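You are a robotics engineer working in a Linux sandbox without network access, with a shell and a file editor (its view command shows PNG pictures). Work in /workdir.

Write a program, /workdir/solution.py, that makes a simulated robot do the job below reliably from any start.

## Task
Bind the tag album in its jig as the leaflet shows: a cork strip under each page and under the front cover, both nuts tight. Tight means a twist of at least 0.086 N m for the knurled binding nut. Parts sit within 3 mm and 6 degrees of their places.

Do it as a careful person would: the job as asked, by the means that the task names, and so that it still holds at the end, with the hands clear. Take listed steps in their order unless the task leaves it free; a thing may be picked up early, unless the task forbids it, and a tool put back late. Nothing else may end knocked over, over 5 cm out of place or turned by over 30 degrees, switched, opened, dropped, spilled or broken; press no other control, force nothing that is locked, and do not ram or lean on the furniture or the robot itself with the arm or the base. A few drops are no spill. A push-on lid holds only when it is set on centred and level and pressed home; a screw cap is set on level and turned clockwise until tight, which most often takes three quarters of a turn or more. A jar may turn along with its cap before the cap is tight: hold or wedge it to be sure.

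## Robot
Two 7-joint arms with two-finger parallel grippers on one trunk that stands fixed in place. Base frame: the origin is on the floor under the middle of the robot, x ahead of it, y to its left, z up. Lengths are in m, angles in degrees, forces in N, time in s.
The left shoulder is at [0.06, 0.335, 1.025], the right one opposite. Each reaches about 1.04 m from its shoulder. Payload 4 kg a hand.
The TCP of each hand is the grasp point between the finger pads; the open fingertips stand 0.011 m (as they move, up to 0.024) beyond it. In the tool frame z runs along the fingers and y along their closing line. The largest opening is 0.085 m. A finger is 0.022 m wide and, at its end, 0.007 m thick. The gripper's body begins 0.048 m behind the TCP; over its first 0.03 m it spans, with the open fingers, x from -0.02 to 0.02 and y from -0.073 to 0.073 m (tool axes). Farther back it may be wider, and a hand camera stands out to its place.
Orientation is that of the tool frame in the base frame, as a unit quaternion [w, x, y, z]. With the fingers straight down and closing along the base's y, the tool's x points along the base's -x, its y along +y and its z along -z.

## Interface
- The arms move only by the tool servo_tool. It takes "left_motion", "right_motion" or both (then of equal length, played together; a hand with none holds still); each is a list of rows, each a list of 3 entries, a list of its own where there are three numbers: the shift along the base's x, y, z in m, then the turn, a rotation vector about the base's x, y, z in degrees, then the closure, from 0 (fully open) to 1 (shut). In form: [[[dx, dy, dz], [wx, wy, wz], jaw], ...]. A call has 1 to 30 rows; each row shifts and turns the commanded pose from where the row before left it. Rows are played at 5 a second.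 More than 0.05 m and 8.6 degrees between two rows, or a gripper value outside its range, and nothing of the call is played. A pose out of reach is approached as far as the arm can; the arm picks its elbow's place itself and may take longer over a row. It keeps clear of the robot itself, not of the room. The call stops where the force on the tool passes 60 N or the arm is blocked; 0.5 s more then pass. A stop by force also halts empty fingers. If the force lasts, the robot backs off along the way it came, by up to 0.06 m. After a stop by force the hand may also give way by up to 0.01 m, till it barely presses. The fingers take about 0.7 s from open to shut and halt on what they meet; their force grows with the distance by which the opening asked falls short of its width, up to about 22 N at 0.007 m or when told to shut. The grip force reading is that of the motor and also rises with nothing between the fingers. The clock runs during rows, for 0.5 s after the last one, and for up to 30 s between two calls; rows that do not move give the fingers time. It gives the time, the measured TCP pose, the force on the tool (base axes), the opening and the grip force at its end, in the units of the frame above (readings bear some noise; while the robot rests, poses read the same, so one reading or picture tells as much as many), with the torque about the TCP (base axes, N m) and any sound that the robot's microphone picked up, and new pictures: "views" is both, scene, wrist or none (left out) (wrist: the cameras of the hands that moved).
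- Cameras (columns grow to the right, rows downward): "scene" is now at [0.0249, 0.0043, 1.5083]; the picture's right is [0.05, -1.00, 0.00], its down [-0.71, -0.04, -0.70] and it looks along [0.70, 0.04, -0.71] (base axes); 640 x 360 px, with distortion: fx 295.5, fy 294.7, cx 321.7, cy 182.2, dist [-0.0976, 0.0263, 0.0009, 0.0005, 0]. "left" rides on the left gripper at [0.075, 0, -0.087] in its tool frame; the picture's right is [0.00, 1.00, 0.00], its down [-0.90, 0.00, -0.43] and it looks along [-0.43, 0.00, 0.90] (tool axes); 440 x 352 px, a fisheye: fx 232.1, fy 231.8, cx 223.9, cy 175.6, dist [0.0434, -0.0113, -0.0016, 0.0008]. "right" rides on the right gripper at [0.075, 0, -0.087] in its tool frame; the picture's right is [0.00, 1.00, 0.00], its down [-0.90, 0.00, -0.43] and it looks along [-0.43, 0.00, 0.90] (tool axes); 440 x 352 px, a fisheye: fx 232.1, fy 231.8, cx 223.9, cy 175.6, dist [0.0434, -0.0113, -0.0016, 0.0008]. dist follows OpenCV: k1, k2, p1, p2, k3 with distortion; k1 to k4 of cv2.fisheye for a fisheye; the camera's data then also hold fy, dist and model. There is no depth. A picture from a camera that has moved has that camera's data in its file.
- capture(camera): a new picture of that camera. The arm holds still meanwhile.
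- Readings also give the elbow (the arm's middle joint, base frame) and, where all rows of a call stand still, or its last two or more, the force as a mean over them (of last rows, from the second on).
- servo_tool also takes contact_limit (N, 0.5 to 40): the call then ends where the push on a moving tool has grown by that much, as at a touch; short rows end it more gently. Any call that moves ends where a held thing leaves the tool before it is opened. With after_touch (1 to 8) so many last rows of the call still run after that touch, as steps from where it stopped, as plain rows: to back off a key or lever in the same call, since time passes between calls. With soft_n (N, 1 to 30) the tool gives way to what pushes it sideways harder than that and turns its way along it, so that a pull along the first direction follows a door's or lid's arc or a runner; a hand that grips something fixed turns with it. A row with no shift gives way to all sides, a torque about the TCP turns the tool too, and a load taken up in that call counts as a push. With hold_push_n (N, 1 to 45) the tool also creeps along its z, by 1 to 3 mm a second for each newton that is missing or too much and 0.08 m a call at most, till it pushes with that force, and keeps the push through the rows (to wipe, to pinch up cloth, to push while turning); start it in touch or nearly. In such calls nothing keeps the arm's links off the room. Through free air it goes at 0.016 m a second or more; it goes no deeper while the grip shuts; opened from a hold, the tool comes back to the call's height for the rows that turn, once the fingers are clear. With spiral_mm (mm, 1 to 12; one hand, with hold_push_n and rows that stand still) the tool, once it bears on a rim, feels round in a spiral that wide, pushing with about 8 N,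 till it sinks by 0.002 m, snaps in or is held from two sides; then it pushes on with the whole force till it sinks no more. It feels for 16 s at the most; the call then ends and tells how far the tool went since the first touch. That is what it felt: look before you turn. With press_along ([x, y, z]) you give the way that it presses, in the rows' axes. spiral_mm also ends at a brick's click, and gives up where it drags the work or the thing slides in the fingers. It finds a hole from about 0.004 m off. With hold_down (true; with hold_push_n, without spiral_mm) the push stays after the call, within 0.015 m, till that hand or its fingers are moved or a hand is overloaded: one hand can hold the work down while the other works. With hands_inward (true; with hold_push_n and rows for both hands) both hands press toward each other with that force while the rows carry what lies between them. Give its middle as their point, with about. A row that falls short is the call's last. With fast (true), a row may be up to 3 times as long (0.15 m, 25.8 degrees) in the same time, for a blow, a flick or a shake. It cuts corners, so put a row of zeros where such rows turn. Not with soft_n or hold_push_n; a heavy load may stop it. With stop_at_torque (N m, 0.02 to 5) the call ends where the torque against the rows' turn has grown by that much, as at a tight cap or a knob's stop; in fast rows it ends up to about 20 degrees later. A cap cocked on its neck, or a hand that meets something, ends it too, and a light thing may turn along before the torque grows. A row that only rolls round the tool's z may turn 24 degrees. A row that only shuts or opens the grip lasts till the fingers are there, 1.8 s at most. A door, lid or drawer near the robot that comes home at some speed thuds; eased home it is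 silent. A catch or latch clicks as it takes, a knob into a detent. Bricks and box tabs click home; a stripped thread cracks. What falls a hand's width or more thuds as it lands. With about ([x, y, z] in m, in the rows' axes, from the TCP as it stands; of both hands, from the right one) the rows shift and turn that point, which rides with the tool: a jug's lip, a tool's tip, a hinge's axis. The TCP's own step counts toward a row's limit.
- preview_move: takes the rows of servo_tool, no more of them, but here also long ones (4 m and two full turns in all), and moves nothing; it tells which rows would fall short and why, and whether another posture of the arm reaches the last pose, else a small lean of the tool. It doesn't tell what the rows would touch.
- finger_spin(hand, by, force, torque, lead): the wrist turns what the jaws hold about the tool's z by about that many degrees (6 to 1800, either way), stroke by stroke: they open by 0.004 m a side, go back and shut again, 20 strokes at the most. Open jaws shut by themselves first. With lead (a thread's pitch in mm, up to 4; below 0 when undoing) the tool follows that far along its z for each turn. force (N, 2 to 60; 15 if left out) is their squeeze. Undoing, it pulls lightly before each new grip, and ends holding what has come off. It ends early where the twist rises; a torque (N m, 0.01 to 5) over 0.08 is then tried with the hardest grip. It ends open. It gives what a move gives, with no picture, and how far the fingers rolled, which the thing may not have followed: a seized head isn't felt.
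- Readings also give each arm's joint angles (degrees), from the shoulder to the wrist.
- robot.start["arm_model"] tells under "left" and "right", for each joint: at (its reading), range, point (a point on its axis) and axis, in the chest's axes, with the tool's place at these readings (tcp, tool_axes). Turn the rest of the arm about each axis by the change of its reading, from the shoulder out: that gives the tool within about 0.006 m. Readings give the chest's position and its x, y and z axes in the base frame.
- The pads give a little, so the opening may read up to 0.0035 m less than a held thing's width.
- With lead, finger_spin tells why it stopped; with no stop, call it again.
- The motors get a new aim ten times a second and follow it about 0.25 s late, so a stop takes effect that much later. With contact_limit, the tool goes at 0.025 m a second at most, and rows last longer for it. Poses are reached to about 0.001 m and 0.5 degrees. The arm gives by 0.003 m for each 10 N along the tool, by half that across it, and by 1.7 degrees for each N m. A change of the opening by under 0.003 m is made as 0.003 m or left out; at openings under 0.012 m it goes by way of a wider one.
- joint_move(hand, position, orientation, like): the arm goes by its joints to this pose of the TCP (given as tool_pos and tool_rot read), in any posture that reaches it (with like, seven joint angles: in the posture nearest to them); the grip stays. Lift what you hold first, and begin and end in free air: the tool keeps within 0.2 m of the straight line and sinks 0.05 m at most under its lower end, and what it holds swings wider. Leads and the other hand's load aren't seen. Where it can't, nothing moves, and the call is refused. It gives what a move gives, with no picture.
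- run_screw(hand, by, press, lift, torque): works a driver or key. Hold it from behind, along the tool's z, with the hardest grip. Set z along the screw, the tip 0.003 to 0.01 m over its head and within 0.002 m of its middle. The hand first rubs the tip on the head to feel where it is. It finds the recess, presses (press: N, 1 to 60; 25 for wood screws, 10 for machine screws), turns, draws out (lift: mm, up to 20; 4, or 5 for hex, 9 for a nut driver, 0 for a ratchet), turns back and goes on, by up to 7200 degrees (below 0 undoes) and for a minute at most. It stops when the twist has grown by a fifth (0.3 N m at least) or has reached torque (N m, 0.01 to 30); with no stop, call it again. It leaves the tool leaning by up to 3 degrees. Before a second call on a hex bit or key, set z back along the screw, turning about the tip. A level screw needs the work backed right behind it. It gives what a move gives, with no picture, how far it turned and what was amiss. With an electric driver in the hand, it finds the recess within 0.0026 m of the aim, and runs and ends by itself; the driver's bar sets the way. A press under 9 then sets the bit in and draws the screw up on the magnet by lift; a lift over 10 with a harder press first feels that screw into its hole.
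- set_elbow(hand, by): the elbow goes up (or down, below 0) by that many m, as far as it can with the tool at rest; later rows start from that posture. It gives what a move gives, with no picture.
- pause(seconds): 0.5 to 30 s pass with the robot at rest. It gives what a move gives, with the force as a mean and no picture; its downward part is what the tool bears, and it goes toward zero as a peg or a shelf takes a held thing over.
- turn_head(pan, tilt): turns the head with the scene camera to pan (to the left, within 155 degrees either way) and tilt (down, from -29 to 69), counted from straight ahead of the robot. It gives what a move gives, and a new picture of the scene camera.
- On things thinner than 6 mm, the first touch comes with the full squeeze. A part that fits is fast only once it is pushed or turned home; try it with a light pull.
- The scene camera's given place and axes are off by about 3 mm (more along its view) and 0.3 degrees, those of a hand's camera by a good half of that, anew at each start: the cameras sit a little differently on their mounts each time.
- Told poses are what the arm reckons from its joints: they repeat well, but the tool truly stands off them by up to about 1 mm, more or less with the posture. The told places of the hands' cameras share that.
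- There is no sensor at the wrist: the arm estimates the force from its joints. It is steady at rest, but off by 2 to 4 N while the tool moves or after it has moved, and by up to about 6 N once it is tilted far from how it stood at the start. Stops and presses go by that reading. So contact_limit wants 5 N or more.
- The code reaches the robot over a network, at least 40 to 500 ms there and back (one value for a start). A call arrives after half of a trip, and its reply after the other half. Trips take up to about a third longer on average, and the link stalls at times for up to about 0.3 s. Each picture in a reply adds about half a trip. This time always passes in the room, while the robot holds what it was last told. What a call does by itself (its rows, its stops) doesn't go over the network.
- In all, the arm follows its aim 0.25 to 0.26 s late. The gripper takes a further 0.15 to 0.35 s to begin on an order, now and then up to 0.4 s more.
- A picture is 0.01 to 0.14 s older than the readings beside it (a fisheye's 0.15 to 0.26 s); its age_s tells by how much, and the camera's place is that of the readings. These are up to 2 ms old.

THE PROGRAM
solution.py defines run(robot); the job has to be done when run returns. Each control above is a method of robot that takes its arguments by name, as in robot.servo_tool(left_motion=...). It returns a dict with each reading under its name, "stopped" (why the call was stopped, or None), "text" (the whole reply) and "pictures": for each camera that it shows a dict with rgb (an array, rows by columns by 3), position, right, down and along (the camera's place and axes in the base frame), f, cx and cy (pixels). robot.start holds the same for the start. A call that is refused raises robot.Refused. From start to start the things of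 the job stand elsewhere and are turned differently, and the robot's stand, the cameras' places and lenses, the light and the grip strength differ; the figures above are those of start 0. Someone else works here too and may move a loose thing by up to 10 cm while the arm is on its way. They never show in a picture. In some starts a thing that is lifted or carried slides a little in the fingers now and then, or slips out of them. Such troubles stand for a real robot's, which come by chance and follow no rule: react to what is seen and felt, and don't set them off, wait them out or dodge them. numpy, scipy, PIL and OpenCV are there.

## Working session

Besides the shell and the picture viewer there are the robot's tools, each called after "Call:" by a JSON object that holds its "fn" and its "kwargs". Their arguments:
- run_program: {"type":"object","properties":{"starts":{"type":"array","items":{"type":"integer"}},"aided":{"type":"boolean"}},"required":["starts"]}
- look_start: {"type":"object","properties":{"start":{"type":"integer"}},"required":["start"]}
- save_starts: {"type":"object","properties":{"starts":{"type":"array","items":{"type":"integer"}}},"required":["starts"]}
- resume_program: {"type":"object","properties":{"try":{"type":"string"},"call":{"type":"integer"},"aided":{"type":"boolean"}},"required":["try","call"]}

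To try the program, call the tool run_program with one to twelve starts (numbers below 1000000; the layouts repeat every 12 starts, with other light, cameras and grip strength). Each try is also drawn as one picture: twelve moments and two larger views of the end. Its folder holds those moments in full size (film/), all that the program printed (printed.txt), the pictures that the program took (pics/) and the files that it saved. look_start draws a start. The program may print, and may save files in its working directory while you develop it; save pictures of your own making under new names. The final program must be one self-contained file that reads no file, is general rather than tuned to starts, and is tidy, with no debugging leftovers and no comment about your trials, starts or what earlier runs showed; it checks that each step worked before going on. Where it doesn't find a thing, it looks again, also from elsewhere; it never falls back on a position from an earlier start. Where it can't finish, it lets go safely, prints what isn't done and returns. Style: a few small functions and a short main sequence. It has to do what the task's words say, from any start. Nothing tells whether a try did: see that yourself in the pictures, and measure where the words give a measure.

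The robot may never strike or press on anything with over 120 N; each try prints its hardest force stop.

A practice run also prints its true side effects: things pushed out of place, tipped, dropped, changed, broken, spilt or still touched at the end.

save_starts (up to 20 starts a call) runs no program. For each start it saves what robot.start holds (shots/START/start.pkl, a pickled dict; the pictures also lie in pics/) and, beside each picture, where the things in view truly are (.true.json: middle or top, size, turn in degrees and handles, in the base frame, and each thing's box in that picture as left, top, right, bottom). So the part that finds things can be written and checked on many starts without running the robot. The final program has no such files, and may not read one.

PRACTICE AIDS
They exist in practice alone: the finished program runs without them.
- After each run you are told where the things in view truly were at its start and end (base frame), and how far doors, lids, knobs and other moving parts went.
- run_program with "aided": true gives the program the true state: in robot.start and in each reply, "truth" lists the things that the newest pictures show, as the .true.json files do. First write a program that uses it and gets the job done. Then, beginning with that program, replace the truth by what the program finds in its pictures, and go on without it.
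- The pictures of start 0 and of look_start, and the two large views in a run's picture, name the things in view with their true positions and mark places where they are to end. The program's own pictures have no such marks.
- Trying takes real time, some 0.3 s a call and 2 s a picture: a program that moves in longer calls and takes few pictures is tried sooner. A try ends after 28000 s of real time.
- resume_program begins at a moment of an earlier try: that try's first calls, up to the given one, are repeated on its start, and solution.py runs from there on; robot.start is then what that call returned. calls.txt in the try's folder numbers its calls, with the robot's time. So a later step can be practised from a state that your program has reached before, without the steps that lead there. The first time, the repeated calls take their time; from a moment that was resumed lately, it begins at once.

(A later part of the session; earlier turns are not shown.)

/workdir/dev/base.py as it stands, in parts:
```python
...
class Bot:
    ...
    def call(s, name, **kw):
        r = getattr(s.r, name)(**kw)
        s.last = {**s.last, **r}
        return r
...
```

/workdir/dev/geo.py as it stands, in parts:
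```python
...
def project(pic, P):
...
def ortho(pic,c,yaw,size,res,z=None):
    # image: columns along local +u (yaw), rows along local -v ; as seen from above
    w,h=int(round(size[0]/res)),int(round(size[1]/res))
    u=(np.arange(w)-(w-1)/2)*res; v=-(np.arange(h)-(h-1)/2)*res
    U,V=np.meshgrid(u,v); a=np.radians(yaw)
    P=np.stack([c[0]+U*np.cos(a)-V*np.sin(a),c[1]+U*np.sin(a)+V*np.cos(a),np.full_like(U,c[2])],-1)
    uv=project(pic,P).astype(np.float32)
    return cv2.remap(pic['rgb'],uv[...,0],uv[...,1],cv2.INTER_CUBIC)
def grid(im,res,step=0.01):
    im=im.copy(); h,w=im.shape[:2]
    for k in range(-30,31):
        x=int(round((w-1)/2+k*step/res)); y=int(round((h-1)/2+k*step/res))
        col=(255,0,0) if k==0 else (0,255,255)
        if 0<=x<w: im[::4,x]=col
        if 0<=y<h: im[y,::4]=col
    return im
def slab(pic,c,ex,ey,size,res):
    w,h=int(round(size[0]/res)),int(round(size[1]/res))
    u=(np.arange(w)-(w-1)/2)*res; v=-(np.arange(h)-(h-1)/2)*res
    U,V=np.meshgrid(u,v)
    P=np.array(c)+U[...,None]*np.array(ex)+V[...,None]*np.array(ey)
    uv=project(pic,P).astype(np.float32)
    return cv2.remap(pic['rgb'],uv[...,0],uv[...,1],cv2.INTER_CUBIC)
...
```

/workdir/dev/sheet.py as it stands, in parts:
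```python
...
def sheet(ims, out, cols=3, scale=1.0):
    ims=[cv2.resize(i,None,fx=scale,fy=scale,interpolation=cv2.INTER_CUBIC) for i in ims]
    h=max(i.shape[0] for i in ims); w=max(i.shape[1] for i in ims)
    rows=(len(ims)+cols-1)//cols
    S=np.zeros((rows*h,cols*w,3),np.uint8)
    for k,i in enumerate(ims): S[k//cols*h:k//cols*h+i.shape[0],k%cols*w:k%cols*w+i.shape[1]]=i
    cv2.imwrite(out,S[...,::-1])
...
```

```bash
cd /workdir; cat runs/008_start8/printed.txt | cut -c1-420 | head -44
```

```text
at nut pos [0.6481, 0.1898, 0.8272] rot [-0.002, 0.708, -0.706, -0.001] F [1.9, 1.2, 0.2] M [0.17, 0.42, 0.02] gap 0.0341 gf 0.1 J [6.5, 52.5, -14.6, 66.8, 13.3, 62.2, 67.9] stop  t 246.3 []
grip pos [0.6472, 0.1899, 0.8273] rot [-0.002, 0.708, -0.706, -0.001] F [0.8, 1.7, -0.1] M [0.12, 0.27, 0.05] gap 0.02 gf 43.4 J [6.5, 52.4, -14.6, 67.1, 13.3, 62.1, 67.9] stop  t 247.7 []
hover pos [0.6838, 0.0204, 0.8829] rot [0.0, 0.709, -0.705, 0.001] F [0.4, 1.8, 0.0] M [0.14, 0.25, -0.12] gap 0.02 gf 43.5 J [23.6, 65.8, -13.6, 26.2, 12.4, 88.6, 60.2] stop  t 251.9 []
[('brown fro', [0.664, -0.01, 0.843], -90.0, 1, {}), ('knurled b', [0.684, 0.02, 0.862], 61.0, 0, {}), ('knurled b', [0.648, -0.135, 0.806], -15.0, 0, {}), ('binding j', [0.664, -0.011, 0.811], -90.0, 0, {})]
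stopped: stopped in row 12 (left hand): the force on the tool changed by as much as was asked; the commanded pose now lies on the row's line, as far along as the tool got
on pos [0.6839, 0.0198, 0.8762] rot [0.001, -0.706, 0.708, -0.001] F [1.2, 1.3, 0.6] M [0.11, 0.34, 0.03] gap 0.02 gf 43.5 J [23.6, 66.0, -13.6, 27.1, 12.5, 87.5, 60.4] stop stopped in row 12 (left hand): the force on the tool changed t 255.1 []
nut bottom 0.8489
[('brown fro', [0.663, -0.01, 0.843], -90.0, 0, {}), ('knurled b', [0.684, 0.02, 0.856], 61.0, 0, {}), ('knurled b', [0.648, -0.135, 0.806], -15.0, 0, {}), ('binding j', [0.664, -0.011, 0.811], -90.0, 0, {})]
spin pos [0.6843, 0.0188, 0.8752] rot [0.002, -0.705, 0.71, 0.004] F [0.9, 0.8, 1.3] M [0.16, 0.27, -0.05] gap 0.0296 gf 0.1 J [24.8, 66.8, -9.6, 24.9, 9.2, 89.0, 61.5] stop  t 313.5 []
['fingers rolled: 720.0', 'strokes: 6']
[('brown fro', [0.663, -0.01, 0.843], -90.0, 0, {}), ('knurled b', [0.684, 0.019, 0.854], 61.0, 0, {}), ('knurled b', [0.648, -0.135, 0.806], -15.0, 0, {}), ('binding j', [0.664, -0.011, 0.811], -90.0, 0, {})]
spin pos [0.6844, 0.0191, 0.8744] rot [0.009, -0.703, 0.711, 0.002] F [0.7, 0.7, -0.4] M [0.15, 0.25, -0.13] gap 0.0296 gf 0.0 J [25.3, 65.9, -7.4, 27.0, 7.8, 87.3, 62.0] stop  t 372.8 []
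['fingers rolled: 720.0', 'strokes: 6']
[('brown fro', [0.664, -0.01, 0.843], -91.0, 0, {}), ('knurled b', [0.684, 0.019, 0.852], 61.0, 0, {}), ('knurled b', [0.648, -0.135, 0.806], -15.0, 0, {}), ('binding j', [0.664, -0.011, 0.811], -90.0, 0, {})]
spin pos [0.6846, 0.019, 0.8746] rot [0.012, -0.701, 0.713, -0.004] F [0.7, -0.3, -0.9] M [0.3, 0.29, 0.02] gap 0.0308 gf 0.0 J [25.1, 64.8, -8.1, 29.5, 8.5, 85.2, 61.8] stop  t 432.1 []
['fingers rolled: 720.0', 'strokes: 6']
[('brown fro', [0.665, -0.01, 0.843], -90.0, 0, {}), ('knurled b', [0.685, 0.02, 0.851], 62.0, 0, {}), ('knurled b', [0.648, -0.135, 0.806], -15.0, 0, {}), ('binding j', [0.664, -0.011, 0.811], -90.0, 0, {})]
spin pos [0.6846, 0.0189, 0.8745] rot [0.012, -0.532, 0.847, -0.002] F [0.4, 0.5, -0.5] M [0.23, 0.24, -0.03] gap 0.0296 gf 0.0 J [24.3, 64.9, -11.5, 29.5, 11.4, 85.2, 85.8] stop the twist at the wrist rose to the torque asked for t 444.8 []
['fingers rolled: 11.0', 'strokes: 2', 'stopped: the twist at the wrist rose to the torque asked for']
[('brown fro', [0.665, -0.01, 0.843], -90.0, 0, {}), ('knurled b', [0.685, 0.019, 0.851], 36.0, 0, {}), ('knurled b', [0.648, -0.135, 0.806], -15.0, 0, {}), ('binding j', [0.664, -0.011, 0.811], -90.0, 0, {})]
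at nut pos [0.6487, -0.1357, 0.8265] rot [0.0, 0.708, 0.707, 0.0] F [0.9, 1.5, -0.4] M [-0.14, 0.19, -0.15] gap 0.0341 gf 0.1 J [13.7, 54.1, -10.0, 62.5, 9.1, 64.1, 66.3] stop  t 455.1 []
grip pos [0.6487, -0.1356, 0.8265] rot [0.0, 0.708, 0.707, 0.0] F [1.1, 1.2, -0.1] M [-0.13, 0.21, -0.14] gap 0.0192 gf 43.2 J [13.7, 54.1, -10.0, 62.5, 9.1, 64.1, 66.3] stop  t 456.2 []
hover pos [0.6846, -0.06, 0.8832] rot [0.0, 0.705, 0.71, 0.003] F [-1.6, -2.8, -1.2] M [0.64, -0.2, -0.05] gap 0.0192 gf 43.9 J [20.6, 61.2, -9.9, 35.9, 8.6, 83.1, 64.1] stop  t 460.1 []
[('brown fro', [0.665, -0.01, 0.843], -90.0, 0, {}), ('knurled b', [0.685, 0.019, 0.851], 36.0, 0, {}), ('knurled b', [0.685, -0.059, 0.863], -14.0, 0, {}), ('binding j', [0.664, -0.011, 0.811], -90.0, 0, {})]
stopped: stopped in row 6 (right hand): the force on the tool changed by as much as was asked; the commanded pose now lies on the row's line, as far along as the tool got
on pos [0.6845, -0.0597, 0.8789] rot [-0.003, 0.706, 0.708, 0.0] F [-1.1, -1.7, 1.3] M [0.44, 0.08, -0.01] gap 0.0192 gf 44.3 J [20.6, 61.8, -9.9, 35.4, 8.5, 83.3, 63.8] stop stopped in row 6 (right hand): the force on the tool changed t 462.1 []
nut bottom 0.8524
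[('brown fro', [0.665, -0.01, 0.843], -90.0, 0, {}), ('knurled b', [0.685, 0.019, 0.851], 36.0, 0, {}), ('knurled b', [0.685, -0.059, 0.859], -15.0, 0, {}), ('binding j', [0.664, -0.011, 0.811], -90.0, 0, {})]
spin pos [0.683, -0.06, 0.8774] rot [0.0, -0.706, 0.708, 0.004] F [-1.8, -2.1, -0.5] M [0.58, -0.31, -0.15] gap 0.0296 gf 0.1 J [27.9, 61.2, 17.0, 37.0, -15.4, 83.4, -107.7] stop  t 511.1 []
['fingers rolled: 720.0', 'strokes: 5']
[('brown fro', [0.664, -0.01, 0.843], -90.0, 0, {}), ('knurled b', [0.684, 0.02, 0.851], 36.0, 0, {}), ('knurled b', [0.684, -0.06, 0.855], -17.0, 0, {}), ('binding j', [0.664, -0.011, 0.811], -90.0, 0, {})]
spin pos [0.6824, -0.0603, 0.8761] rot [0.005, -0.705, 0.709, 0.001] F [-0.3, -1.8, -0.2] M [0.27, 0.03, -0.09] gap 0.0296 gf 0.1 J [27.9, 60.4, 16.2, 39.0, -14.6, 81.5, -107.9] stop  t 569.2 []
['fingers rolled: 720.0', 'strokes: 5']
[('brown fro', [0.664, -0.01, 0.843], -91.0, 0, {}), ('knurled b', [0.684, 0.019, 0.851], 35.0, 0, {}), ('knurled b', [0.683, -0.061, 0.853], -16.0, 0, {}), ('binding j', [0.664, -0.011, 0.811], -90.0, 0, {})]
spin pos [0.6831, -0.0599, 0.8749] rot [0.001, -0.705, 0.71, 0.0] F [-0.3, -0.3, -1.2] M [0.09, -0.04, -0.17] gap 0.0296 gf 0.0 J [28.0, 60.9, 16.6, 37.9, -14.6, 82.3, -108.3] stop  t 628.7 []
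['fingers rolled: 720.0', 'strokes: 5']
[('brown fro', [0.664, -0.01, 0.843], -90.0, 0, {}), ('knurled b', [0.684, 0.019, 0.851], 36.0, 0, {}), ('knurled b', [0.684, -0.061, 0.851], -14.0, 0, {}), ('binding j', [0.664, -0.011, 0.811], -90.0, 0, {})]
spin pos [0.6828, -0.0598, 0.8747] rot [-0.005, 0.998, 0.066, 0.003] F [0.0, 0.2, -1.9] M [0.03, -0.04, -0.07] gap 0.0293 gf 0.0 J [23.0, 60.3, -0.7, 38.6, 0.2, 80.5, -15.7] stop the twist at the wrist rose to the torque asked for t 665.2 []
['fingers rolled: 243.0', 'strokes: 4', 'stopped: the twist at the wrist rose to the torque asked for']
[('brown fro', [0.663, -0.01, 0.843], -90.0, 0, {}), ('knurled b', [0.683, 0.02, 0.851], 36.0, 0, {}), ('knurled b', [0.683, -0.06, 0.851], 82.0, 0, {}), ('binding j', [0.664, -0.011, 0.811], -90.0, 0, {})]
....................................................................................................................................................................................................................................................................................................................................................................................................................................
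```

```bash
cd /workdir; grep -n spin runs/008_start8/calls.txt; cat > dev/explore7.py <<'EOF'
def show(b, h):
    t = b.r.capture(camera=h)['truth']
    print([(x['name'][:9], x['centre'], x['yaw']) for x in t if x['name'] in ('knurled binding nut', 'binding jig', 'blue back cover', 'brown front cover')])
def run(robot):
    b = Bot(robot)
    h = 'right'
    show(b, h)
    for tq in (0.03, 0.05, 0.07, 0.09, 0.12, 0.12, 0.15, 0.2, 0.25, 0.3, 0.4, 0.6):
        r = b.call('finger_spin', hand=h, by=400, force=15, torque=tq, lead=0.8)
        print(tq, r['clock'], r[h + '_joint angles'][6], [l for l in r['text'].split('\n') if not l.startswith(('left_', 'right_', 'chest', 'head', 'clock'))])
        show(b, h)
    print('.' * 1500)
EOF
cat dev/base.py dev/explore7.py > solution.py
```

```text
270:270 313.5 s finger_spin
273:273 372.8 s finger_spin
276:276 432.1 s finger_spin
279:279 444.8 s finger_spin
302:302 511.1 s finger_spin
305:305 569.2 s finger_spin
308:308 628.7 s finger_spin
311:311 665.2 s finger_spin
```

Call:
{"fn": "resume_program", "kwargs": {"try": "runs/008_start8", "call": 308, "aided": true}}

```text
start 8: the program ran to its end; ended at 811 s after 25 calls; force stops 0; side effects: album jig was pushed out of place; album nut1 is still touched; picture: runs/009_start8/film.png
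truly, at the start (base frame, m): cork strip middle [0.715, -0.172, 0.812], turned 38.0 degrees; green page middle [0.741, 0.318, 0.814], turned -180.0 degrees; cork strip middle [0.742, -0.207, 0.812], turned 38.0 degrees; pink page middle [0.742, 0.148, 0.814], turned -180.0 degrees; cork strip middle [0.77, -0.243, 0.812], turned 38.0 degrees; brown front cover middle [0.742, 0.233, 0.811], turned -180.0 degrees; knurled binding nut middle [0.664, -0.001, 0.806], turned 61.0 degrees; knurled binding nut middle [0.667, -0.053, 0.806], turned -16.0 degrees; blue back cover middle [0.775, 0.01, 0.835], turned -90.0 degrees; page rest middle [0.742, 0.233, 0.805], turned -90.0 degrees; binding jig middle [0.775, 0.01, 0.811], turned -90.0 degrees
truly, at the end (base frame, m): cork strip middle [0.685, -0.017, 0.823], turned 67.0 degrees; green page middle [0.67, 0.0, 0.829], turned -112.0 degrees; cork strip middle [0.685, -0.017, 0.831], turned 68.0 degrees; pink page middle [0.67, 0.0, 0.837], turned -113.0 degrees; cork strip middle [0.685, -0.018, 0.839], turned 68.0 degrees; brown front cover middle [0.67, 0.0, 0.843], turned -112.0 degrees; knurled binding nut middle [0.7, 0.019, 0.851], turned 14.0 degrees; knurled binding nut middle [0.669, -0.054, 0.851], turned 15.0 degrees; blue back cover middle [0.67, -0.001, 0.835], turned -113.0 degrees; binding jig middle [0.67, 0.0, 0.811], turned -112.0 degrees; strip rest middle [0.742, -0.207, 0.805], turned -52.0 degrees; page rest middle [0.742, 0.233, 0.805], turned -90.0 degrees; album leaflet middle [0.929, -0.008, 0.94], turned -92.0 degrees
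truly, parts that move: left low cupboard door turns from 0 (shut) to 108 (open) degrees: 0 at the start, 0 to 0 on the way, 0 at the end; right low cupboard door turns from 0 (shut) to 108 (open) degrees: 0 at the start, 0 to 0 on the way, 0 at the end
.011, 0.811], -90.0)]
0.3 771.2 0.2 ['fingers rolled: 2.0', 'strokes: 2', 'stopped: the twist at the wrist rose to the torque asked for']
[('brown fro', [0.666, -0.01, 0.843], -92.0), ('knurled b', [0.687, 0.019, 0.851], 34.0), ('knurled b', [0.683, -0.061, 0.851], 43.0), ('blue back', [0.665, -0.011, 0.835], -92.0), ('binding j', [0.666, -0.01, 0.811], -93.0)]
0.4 809.0 -27.6 ['fingers rolled: 269.0', 'strokes: 3', 'stopped: the grip shut on nothing']
[('brown fro', [0.67, 0.0, 0.843], -112.0), ('knurled b', [0.7, 0.019, 0.851], 14.0), ('knurled b', [0.669, -0.054, 0.851], 15.0), ('blue back', [0.67, -0.001, 0.835], -113.0), ('binding j', [0.67, 0.0, 0.811], -112.0)]
0.6 811.2 -27.6 ['fingers rolled: 0.0', 'strokes: 0', 'stopped: the jaws are shut, and hold nothing']
[('brown fro', [0.67, 0.0, 0.843], -112.0), ('knurled b', [0.7, 0.019, 0.851], 14.0), ('knurled b', [0.669, -0.054, 0.851], 15.0), ('blue back', [0.67, -0.001, 0.835], -113.0), ('binding j', [0.67, 0.0, 0.811], -112.0)]
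............................................................................................................................................................................................................................................................................................................................................................................................................................................................................................................................................................................................................................................................................................................................................................................................................................................................................................................................................................................................................................................................................................................................................................................................................................................................................................................................................................................................................................................................................................................................................................
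```

```bash
cd /workdir; cat runs/009_start8/printed.txt | cut -c1-300 | head -25
```

```text
[('brown fro', [0.664, -0.01, 0.843], -90.0), ('knurled b', [0.684, 0.019, 0.851], 36.0), ('knurled b', [0.684, -0.061, 0.851], -14.0), ('blue back', [0.664, -0.011, 0.835], -90.0), ('binding j', [0.664, -0.011, 0.811], -90.0)]
0.03 657.3 -103.5 ['fingers rolled: 199.0', 'strokes: 3', 'stopped: the twist at the wrist rose to the torque asked for']
[('brown fro', [0.664, -0.01, 0.843], -90.0), ('knurled b', [0.684, 0.02, 0.851], 36.0), ('knurled b', [0.684, -0.06, 0.851], 110.0), ('blue back', [0.664, -0.01, 0.835], -90.0), ('binding j', [0.664, -0.011, 0.811], -90.0)]
0.05 669.0 -110.5 ['fingers rolled: 2.0', 'strokes: 2', 'stopped: the twist at the wrist rose to the torque asked for']
[('brown fro', [0.664, -0.01, 0.843], -90.0), ('knurled b', [0.684, 0.02, 0.851], 36.0), ('knurled b', [0.684, -0.06, 0.851], 102.0), ('blue back', [0.664, -0.01, 0.835], -90.0), ('binding j', [0.664, -0.011, 0.811], -90.0)]
0.07 680.4 -115.7 ['fingers rolled: 2.0', 'strokes: 2', 'stopped: the twist at the wrist rose to the torque asked for']
[('brown fro', [0.664, -0.01, 0.843], -89.0), ('knurled b', [0.684, 0.02, 0.851], 37.0), ('knurled b', [0.684, -0.06, 0.851], 96.0), ('blue back', [0.664, -0.01, 0.835], -90.0), ('binding j', [0.664, -0.011, 0.811], -90.0)]
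0.09 691.8 -122.0 ['fingers rolled: 2.0', 'strokes: 2', 'stopped: the twist at the wrist rose to the torque asked for']
[('brown fro', [0.664, -0.01, 0.843], -89.0), ('knurled b', [0.684, 0.02, 0.851], 37.0), ('knurled b', [0.684, -0.06, 0.851], 88.0), ('blue back', [0.664, -0.01, 0.835], -90.0), ('binding j', [0.664, -0.011, 0.811], -90.0)]
0.12 703.5 -128.0 ['fingers rolled: 2.0', 'strokes: 2', 'stopped: the twist at the wrist rose to the torque asked for']
[('brown fro', [0.664, -0.01, 0.843], -89.0), ('knurled b', [0.684, 0.019, 0.851], 37.0), ('knurled b', [0.684, -0.061, 0.851], 82.0), ('blue back', [0.664, -0.011, 0.835], -90.0), ('binding j', [0.664, -0.011, 0.811], -90.0)]
0.12 724.2 37.3 ['fingers rolled: 2.0', 'strokes: 2', 'stopped: the twist at the wrist rose to the torque asked for']
[('brown fro', [0.664, -0.011, 0.843], -89.0), ('knurled b', [0.684, 0.019, 0.851], 37.0), ('knurled b', [0.684, -0.061, 0.851], 78.0), ('blue back', [0.664, -0.011, 0.835], -90.0), ('binding j', [0.664, -0.011, 0.811], -90.0)]
0.15 735.9 31.3 ['fingers rolled: 2.0', 'strokes: 2', 'stopped: the twist at the wrist rose to the torque asked for']
[('brown fro', [0.664, -0.011, 0.843], -89.0), ('knurled b', [0.684, 0.019, 0.851], 37.0), ('knurled b', [0.684, -0.061, 0.851], 72.0), ('blue back', [0.664, -0.011, 0.835], -90.0), ('binding j', [0.664, -0.011, 0.811], -90.0)]
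0.2 747.7 22.0 ['fingers rolled: 2.0', 'strokes: 2', 'stopped: the twist at the wrist rose to the torque asked for']
[('brown fro', [0.664, -0.011, 0.843], -90.0), ('knurled b', [0.683, 0.019, 0.851], 36.0), ('knurled b', [0.683, -0.061, 0.851], 63.0), ('blue back', [0.663, -0.011, 0.835], -90.0), ('binding j', [0.664, -0.011, 0.811], -90.0)]
0.25 759.3 11.5 ['fingers rolled: 2.0', 'strokes: 2', 'stopped: the twist at the wrist rose to the torque asked for']
[('brown fro', [0.664, -0.011, 0.843], -90.0), ('knurled b', [0.684, 0.019, 0.851], 36.0), ('knurled b', [0.683, -0.061, 0.851], 53.0), ('blue back', [0.663, -0.011, 0.835], -90.0), ('binding j', [0.664, -0.011, 0.811], -90.0)]
0.3 771.2 0.2 ['fingers rolled: 2.0', 'strokes: 2', 'stopped: the twist at the wrist rose to the torque asked for']
[('brown fro', [0.666, -0.01, 0.843], -92.0), ('knurled b', [0.687, 0.019, 0.851], 34.0), ('knurled b', [0.683, -0.061, 0.851], 43.0), ('blue back', [0.665, -0.011, 0.835], -92.0), ('binding j', [0.666, -0.01, 0.811], -93.0)]
0.4 809.0 -27.6 ['fingers rolled: 269.0', 'strokes: 3', 'stopped: the grip shut on nothing']
[('brown fro', [0.67, 0.0, 0.843], -112.0), ('knurled b', [0.7, 0.019, 0.851], 14.0), ('knurled b', [0.669, -0.054, 0.851], 15.0), ('blue back', [0.67, -0.001, 0.835], -113.0), ('binding j', [0.67, 0.0, 0.811], -112.0)]
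0.6 811.2 -27.6 ['fingers rolled: 0.0', 'strokes: 0', 'stopped: the jaws are shut, and hold nothing']
[('brown fro', [0.67, 0.0, 0.843], -112.0), ('knurled b', [0.7, 0.019, 0.851], 14.0), ('knurled b', [0.669, -0.054, 0.851], 15.0), ('blue back', [0.67, -0.001, 0.835], -113.0), ('binding j', [0.67, 0.0, 0.811], -112.0)]
```

```bash
cd /workdir; cat > dev/colstat.py <<'EOF'
import sys; sys.path.insert(0,'dev')
from geo import *; import pickle, numpy as np
def pts(c,yaw,z,us,vs):
    a=np.radians(yaw); U,V=np.meshgrid(us,vs)
    return np.stack([c[0]+U*np.cos(a)-V*np.sin(a),c[1]+U*np.sin(a)+V*np.cos(a),np.full_like(U,z)],-1).reshape(-1,3)
def samp(pic,P):
    uv=project(pic,P).astype(np.float32)
    if (uv[:,1]>205).any() or (uv<5).any() or (uv[:,0]>430).any(): return None
    return cv2.remap(pic['rgb'],uv[None,:,0],uv[None,:,1],cv2.INTER_LINEAR)[0].astype(float)
def feat(c): 
    l=np.log(c+4); return np.array([l[0]-l[1],l[2]-l[1],l[1]])
out={}
for s in range(12):
    L=pickle.load(open(f'runs/005_start{s}/log.pkl','rb'))
    for l in L[1:]:
        pic=l['pic']
        o=ortho(pic,[.70,pic['position'][1],.8],-90,(.4,.2),0.002).reshape(-1,3).astype(float)
        w=feat(np.median(o[o.sum(1)>60],0))
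        out.setdefault('white(abs)',[]).append(w)
        for t in l['truth']:
            n=t['name']; c=t.get('centre'); y=t.get('yaw')
            mm=lambda a,b,k:np.linspace(a,b,k)/1000
            if n in('green page','pink page','brown front cover'): P=pts(c,y,.813,mm(-20,40,30),mm(12,25,6))
            elif n=='blue back cover': P=pts(c,y,.82,mm(-20,40,30),mm(12,25,6))
            elif n=='cork strip': P=pts(c,y,.815,mm(-30,30,30),mm(-4,4,4))
            elif n=='knurled binding nut': P=pts(c,y,.813,mm(-5,5,5),mm(-5,5,5))
            elif n=='page rest': P=pts(c,y,.81,mm(34,52,8),mm(33,37,3))
            elif n=='strip rest': P=pts(c,y,.81,mm(14,31,8),mm(23,27,3))
            elif n=='binding jig': P=pts(c,y,.817,mm(-25,40,8),mm(-34,-31,3))
            else: continue
            v=samp(pic,P)
            if v is not None: out.setdefault(n,[]).append(feat(v.mean(0))-w)
for n,v in out.items():
    v=np.array(v); print(f'{n:22s}',len(v),'mean',v.mean(0).round(2),'sd',v.std(0).round(3),'min',v.min(0).round(2),'max',v.max(0).round(2))
EOF
python3 dev/colstat.py
```

```text
white(abs)             72 mean [ 0.15 -0.18  4.85] sd [0.04  0.03  0.117] min [ 0.07 -0.25  4.56] max [ 0.24 -0.1   5.06]
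green page             29 mean [-0.16 -0.16  0.07] sd [0.013 0.016 0.053] min [-0.2  -0.19 -0.05] max [-0.13 -0.13  0.19]
pink page              40 mean [ 0.2   0.07 -0.03] sd [0.017 0.016 0.044] min [ 0.16  0.03 -0.12] max [0.23 0.1  0.08]
brown front cover      34 mean [ 0.18 -0.32 -0.23] sd [0.015 0.018 0.048] min [ 0.15 -0.36 -0.33] max [ 0.21 -0.27 -0.12]
knurled binding nut    122 mean [ 0.19 -0.78 -0.24] sd [0.025 0.082 0.079] min [ 0.11 -0.88 -0.49] max [ 0.25 -0.35 -0.04]
page rest              41 mean [ 0.13 -0.22 -0.2 ] sd [0.016 0.029 0.066] min [ 0.1  -0.27 -0.36] max [ 0.16 -0.14 -0.07]
blue back cover        58 mean [-0.2   0.17 -0.21] sd [0.022 0.019 0.073] min [-0.25  0.13 -0.34] max [-0.13  0.23 -0.02]
binding jig            58 mean [-0.04  0.03 -0.17] sd [0.018 0.02  0.129] min [-0.08 -0.01 -0.47] max [0.   0.08 0.14]
cork strip             124 mean [ 0.24 -0.35 -0.33] sd [0.02  0.02  0.065] min [ 0.17 -0.39 -0.56] max [ 0.28 -0.27 -0.15]
strip rest             41 mean [ 0.12 -0.21 -0.17] sd [0.02  0.025 0.074] min [ 0.08 -0.28 -0.31] max [ 0.17 -0.15 -0.  ]
```

```bash
cd /workdir; cat > dev/v0.py <<'EOF'
import numpy as np, cv2
from scipy.spatial.transform import Rotation as Rot
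from scipy.optimize import least_squares
from scipy.ndimage import gaussian_filter1d
from geo import project
MM=1e-3
def pose(x,y,z,yaw=0):
    T=np.eye(4); T[:3,:3]=Rot.from_euler('z',yaw,degrees=True).as_matrix(); T[:3,3]=x,y,z; return T
def apply(T,P): return P@T[:3,:3].T+T[:3,3]
def poly_edges(pts,step=1.5,trim=1.5):
    P,N=[],[]
    pts=np.array(pts,float)
    for a,b in zip(pts,np.roll(pts,-1,0)):
        L=np.linalg.norm(b-a); t=(b-a)/L
        for s in np.linspace(trim,L-trim,max(2,int(L/step))): P.append([*(a+t*s),0]); N.append([t[1],-t[0],0])
    return np.array(P)*MM,np.array(N)
def circ_edges(x,y,r,n=20):
    a=np.arange(n)*2*np.pi/n; N=np.stack([np.cos(a),np.sin(a),0*a],1)
    return (N*r+[x,y,0])*MM,N
def join(*e): return np.vstack([x[0] for x in e]),np.vstack([x[1] for x in e])
def sample(pic,img,P):
    uv=project(pic,P).astype(np.float32); return cv2.remap(img,uv[...,0],uv[...,1],cv2.INTER_CUBIC)
def find_edges(pic,W,Nw,d):
    img=np.sqrt(pic['rgb'].astype(np.float32))
    s=np.arange(-d-0.001,d+0.001,0.0001)
    prof=sample(pic,img,W[:,None]+s[None,:,None]*Nw[:,None])
    g=np.linalg.norm(gaussian_filter1d(prof,2.5,axis=1,order=1),axis=2)
    k=np.argmax(g*(np.abs(s)<=d)*np.exp(-0.5*(s/d)**2*0.5),1)
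    return s[k],g[np.arange(len(k)),k]
def moved(T,v):
    D=np.eye(4); D[:3,:3]=Rot.from_rotvec(v[3:],degrees=True).as_matrix(); D[:3,3]=v[:3]*MM; return T@D
def fit(pic,edges,T,ds=(3,1.5,1,0.8),rowmax=208):
    P,N=edges
    for d in ds:
        W=apply(T,P); Nw=N@T[:3,:3].T
        uv=project(pic,W); ok=(uv[:,1]<rowmax)|(np.abs(uv[:,0]-224)<45)
        s,g=find_edges(pic,W,Nw,d*MM)
        q=project(pic,W+s[:,None]*Nw)
        t=project(pic,W+np.cross(T[:3,2],Nw)*1e-4)-uv; m=np.stack([t[:,1],-t[:,0]],1); m/=np.linalg.norm(m,axis=1)[:,None]
        f=lambda v:np.r_[((project(pic,apply(moved(T,v),P))-q)*m).sum(1)[ok],v[3:5]/0.3]
        r=least_squares(f,np.zeros(6),loss='cauchy',f_scale=0.5)
        T=moved(T,r.x)
    return T,np.mean(np.abs(r.fun)<0.7)
TAG=[(65,28),(-53,28),(-65,16),(-65,-16),(-53,-28),(65,-28)]
EOF
cat > dev/tex.py <<'EOF'
import sys; sys.path.insert(0,'dev')
from v0 import *; from geo import slab,grid; from sheet import sheet; import pickle
A=pickle.load(open('runs/006_start8/log.pkl','rb')); B=pickle.load(open('runs/003_start0/log.pkl','rb')); C=pickle.load(open('runs/007_start8/log.pkl','rb'))
E=join(poly_edges(TAG),circ_edges(-30,20,3.1),circ_edges(50,20,3.1))
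items={'green':[(B[14],(.715,.359,.813,175)),(C[8],(.741,.318,.813,180)),(C[9],(.741,.318,.813,180))],
'pink':[(B[11],(.699,.19,.813,175)),(C[24],(.742,.148,.813,180)),(C[25],(.742,.148,.813,180))],
'cover':[(B[13],(.707,.274,.813,175)),(C[40],(.742,.233,.813,180)),(C[41],(.742,.233,.813,180))],
'blue':[(A[15],(.664,-.011,.82,-90)),(A[14],(.664,-.011,.82,-90)),(A[18],(.664,-.011,.82,-90))]}
res=0.00015; ims=[]; poses={}
for n,v in items.items():
    acc=[]
    for l,p in v:
        T,q=fit(l['pic'],E if n!='blue' else poly_edges(TAG),pose(*p)); print(n,T[:3,3].round(4),Rot.from_matrix(T[:3,:3]).as_euler('zyx',degrees=True).round(2),round(q,2))
        acc.append(slab(l['pic'],T[:3,3],T[:3,0],T[:3,1],(.14,.066),res).astype(float))
        poses.setdefault(n,[]).append((l['pic'],T))
    ims.append(grid(np.clip(np.mean(acc,0)*1.3,0,255).astype(np.uint8),res))
sheet(ims,'pics/sheet.png',2,1)
# measure primitives
def meas_poly(n,pts):
    out=[]
    for pic,T in poses[n]:
        p=np.array(pts,float)
        for it in range(3):
            lines=[]
            for a,b in zip(p,np.roll(p,-1,0)):
                L=np.linalg.norm(b-a); t=(b-a)/L; nn=np.array([t[1],-t[0]]); ss=np.linspace(1.5,L-1.5,30)
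                P=np.c_[a+ss[:,None]*t,0*ss]*MM; s,g=find_edges(pic,apply(T,P),np.tile(T[:3,:3]@[*nn,0],(30,1)),0.9*MM)
                r=least_squares(lambda c:c[0]+c[1]*ss-s/MM,[0,0],loss='cauchy',f_scale=0.15).x
                lines.append((a+nn*r[0],t+nn*r[1]))
            p=np.array([l2[0]+l2[1]*np.linalg.solve(np.c_[l2[1],-l1[1]],l1[0]-l2[0])[0] for l1,l2 in zip(lines[-1:]+lines[:-1],lines)])
        out.append(p)
    return np.mean(out,0).round(1).tolist(),np.std(out,0).max().round(2)
def meas_circ(n,c):
    out=[]
    for pic,T in poses[n]:
        p=np.array(c,float)
        for it in range(3):
            P,N=circ_edges(*p,40); s,g=find_edges(pic,apply(T,P),N@T[:3,:3].T,0.9*MM)
            p+=least_squares(lambda c:N[:,:2]@c[:2]+c[2]-s/MM,[0,0,0],loss='cauchy',f_scale=0.15).x
        out.append(p)
    return np.mean(out,0).round(2).tolist()
for n in items:
    print(n,'outline',meas_poly(n,TAG))
    print('  eyelet',meas_circ(n,(-56,0,6.3)),meas_circ(n,(-56,0,3)),'holes',meas_circ(n,(-30,20,3)),meas_circ(n,(50,20,3)))
    if n=='cover': print('  label',meas_poly(n,[(40,2),(-20,2),(-20,-20),(40,-20)]))
    else: print('  photo',meas_poly(n,[(20.7,9),(-12.9,7),(-10.9,-24.8),(23.1,-22.4)]),meas_poly(n,[(18.4,6.4),(-10.2,4.6),(-8.6,-22.1),(20.4,-20.1)]))
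EOF
python3 dev/tex.py
```

```text
green [0.7166 0.3599 0.8132] [174.79   1.76   2.77] 0.86
green [0.7416 0.3161 0.817 ] [-179.89    1.93    0.21] 0.93
green [0.7417 0.3168 0.8161] [-1.7984e+02  1.0700e+00  1.0000e-01] 0.86
pink [0.6984 0.1903 0.8134] [1.7479e+02 4.7000e-01 6.0000e-02] 0.99
pink [0.7401 0.1472 0.8176] [-1.7994e+02 -1.3000e-01  2.0000e-02] 1.0
pink [0.7401 0.1474 0.817 ] [-1.7982e+02 -1.1000e-01  2.0000e-02] 1.0
cover [0.7062 0.274  0.8136] [ 1.7463e+02  4.1000e-01 -2.0000e-02] 0.97
cover [0.7393 0.232  0.8169] [-1.7974e+02 -1.4000e-01 -1.0000e-02] 0.97
cover [0.7398 0.2326 0.8164] [-1.7976e+02  4.0000e-02  2.0000e-02] 0.95
blue [ 0.6643 -0.01    0.8219] [-8.995e+01 -5.000e-02 -8.300e-01] 0.87
blue [ 0.6642 -0.0102  0.8213] [-9.008e+01 -9.000e-02 -1.780e+00] 0.89
blue [ 0.6645 -0.0108  0.8185] [-9.036e+01  4.000e-02 -1.200e-01] 0.89
green outline ([[64.8, 27.7], [-52.7, 28.5], [-65.3, 15.1], [-64.8, -14.3], [-53.1, -28.4], [65.0, -27.8]], np.float64(1.72))
  eyelet [-55.46, -0.02, 6.43] [-55.59, 0.02, 2.56] holes [-28.99, 20.12, 2.76] [52.21, 19.78, 3.01]
  photo ([[21.2, 9.4], [-12.2, 7.1], [-11.7, -25.2], [23.8, -22.6]], np.float64(0.8)) ([[17.2, 6.0], [-10.9, 4.3], [-9.8, -22.2], [21.5, -19.6]], np.float64(2.39))
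pink outline ([[65.1, 28.0], [-52.8, 28.1], [-65.0, 15.9], [-65.1, -15.8], [-52.5, -28.1], [64.9, -27.9]], np.float64(0.36))
  eyelet [-55.84, 0.11, 6.17] [-55.76, 0.03, 2.51] holes [-30.01, 20.08, 2.58] [49.95, 19.98, 2.92]
  photo ([[20.9, 9.6], [-13.0, 7.3], [-11.7, -24.5], [23.6, -22.4]], np.float64(0.17)) ([[19.0, 6.6], [-10.4, 4.4], [-9.0, -21.6], [20.6, -19.5]], np.float64(0.39))
cover outline ([[65.0, 28.0], [-52.9, 28.1], [-64.9, 16.2], [-65.0, -15.9], [-52.9, -28.0], [65.1, -28.0]], np.float64(0.36))
  eyelet [-56.04, 0.06, 6.25] [-56.02, 0.11, 2.59] holes [-30.1, 20.02, 2.6] [49.84, 19.98, 3.0]
  label ([[39.9, 2.1], [-20.3, 2.0], [-20.4, -20.1], [39.9, -20.1]], np.float64(0.2))
blue outline ([[65.1, 28.3], [-52.6, 27.9], [-65.0, 16.4], [-65.1, -15.9], [-52.5, -28.0], [65.0, -27.9]], np.float64(0.73))
  eyelet [-55.39, 0.31, 6.41] [-55.45, 0.4, 2.71] holes [-29.85, 20.12, 3.01] [49.74, 20.21, 2.13]
  photo ([[21.5, 9.5], [-12.3, 7.6], [-10.3, -25.1], [23.9, -22.9]], np.float64(0.91)) ([[18.0, 6.2], [-10.5, 4.4], [-9.7, -22.1], [20.5, -19.7]], np.float64(0.93))
```

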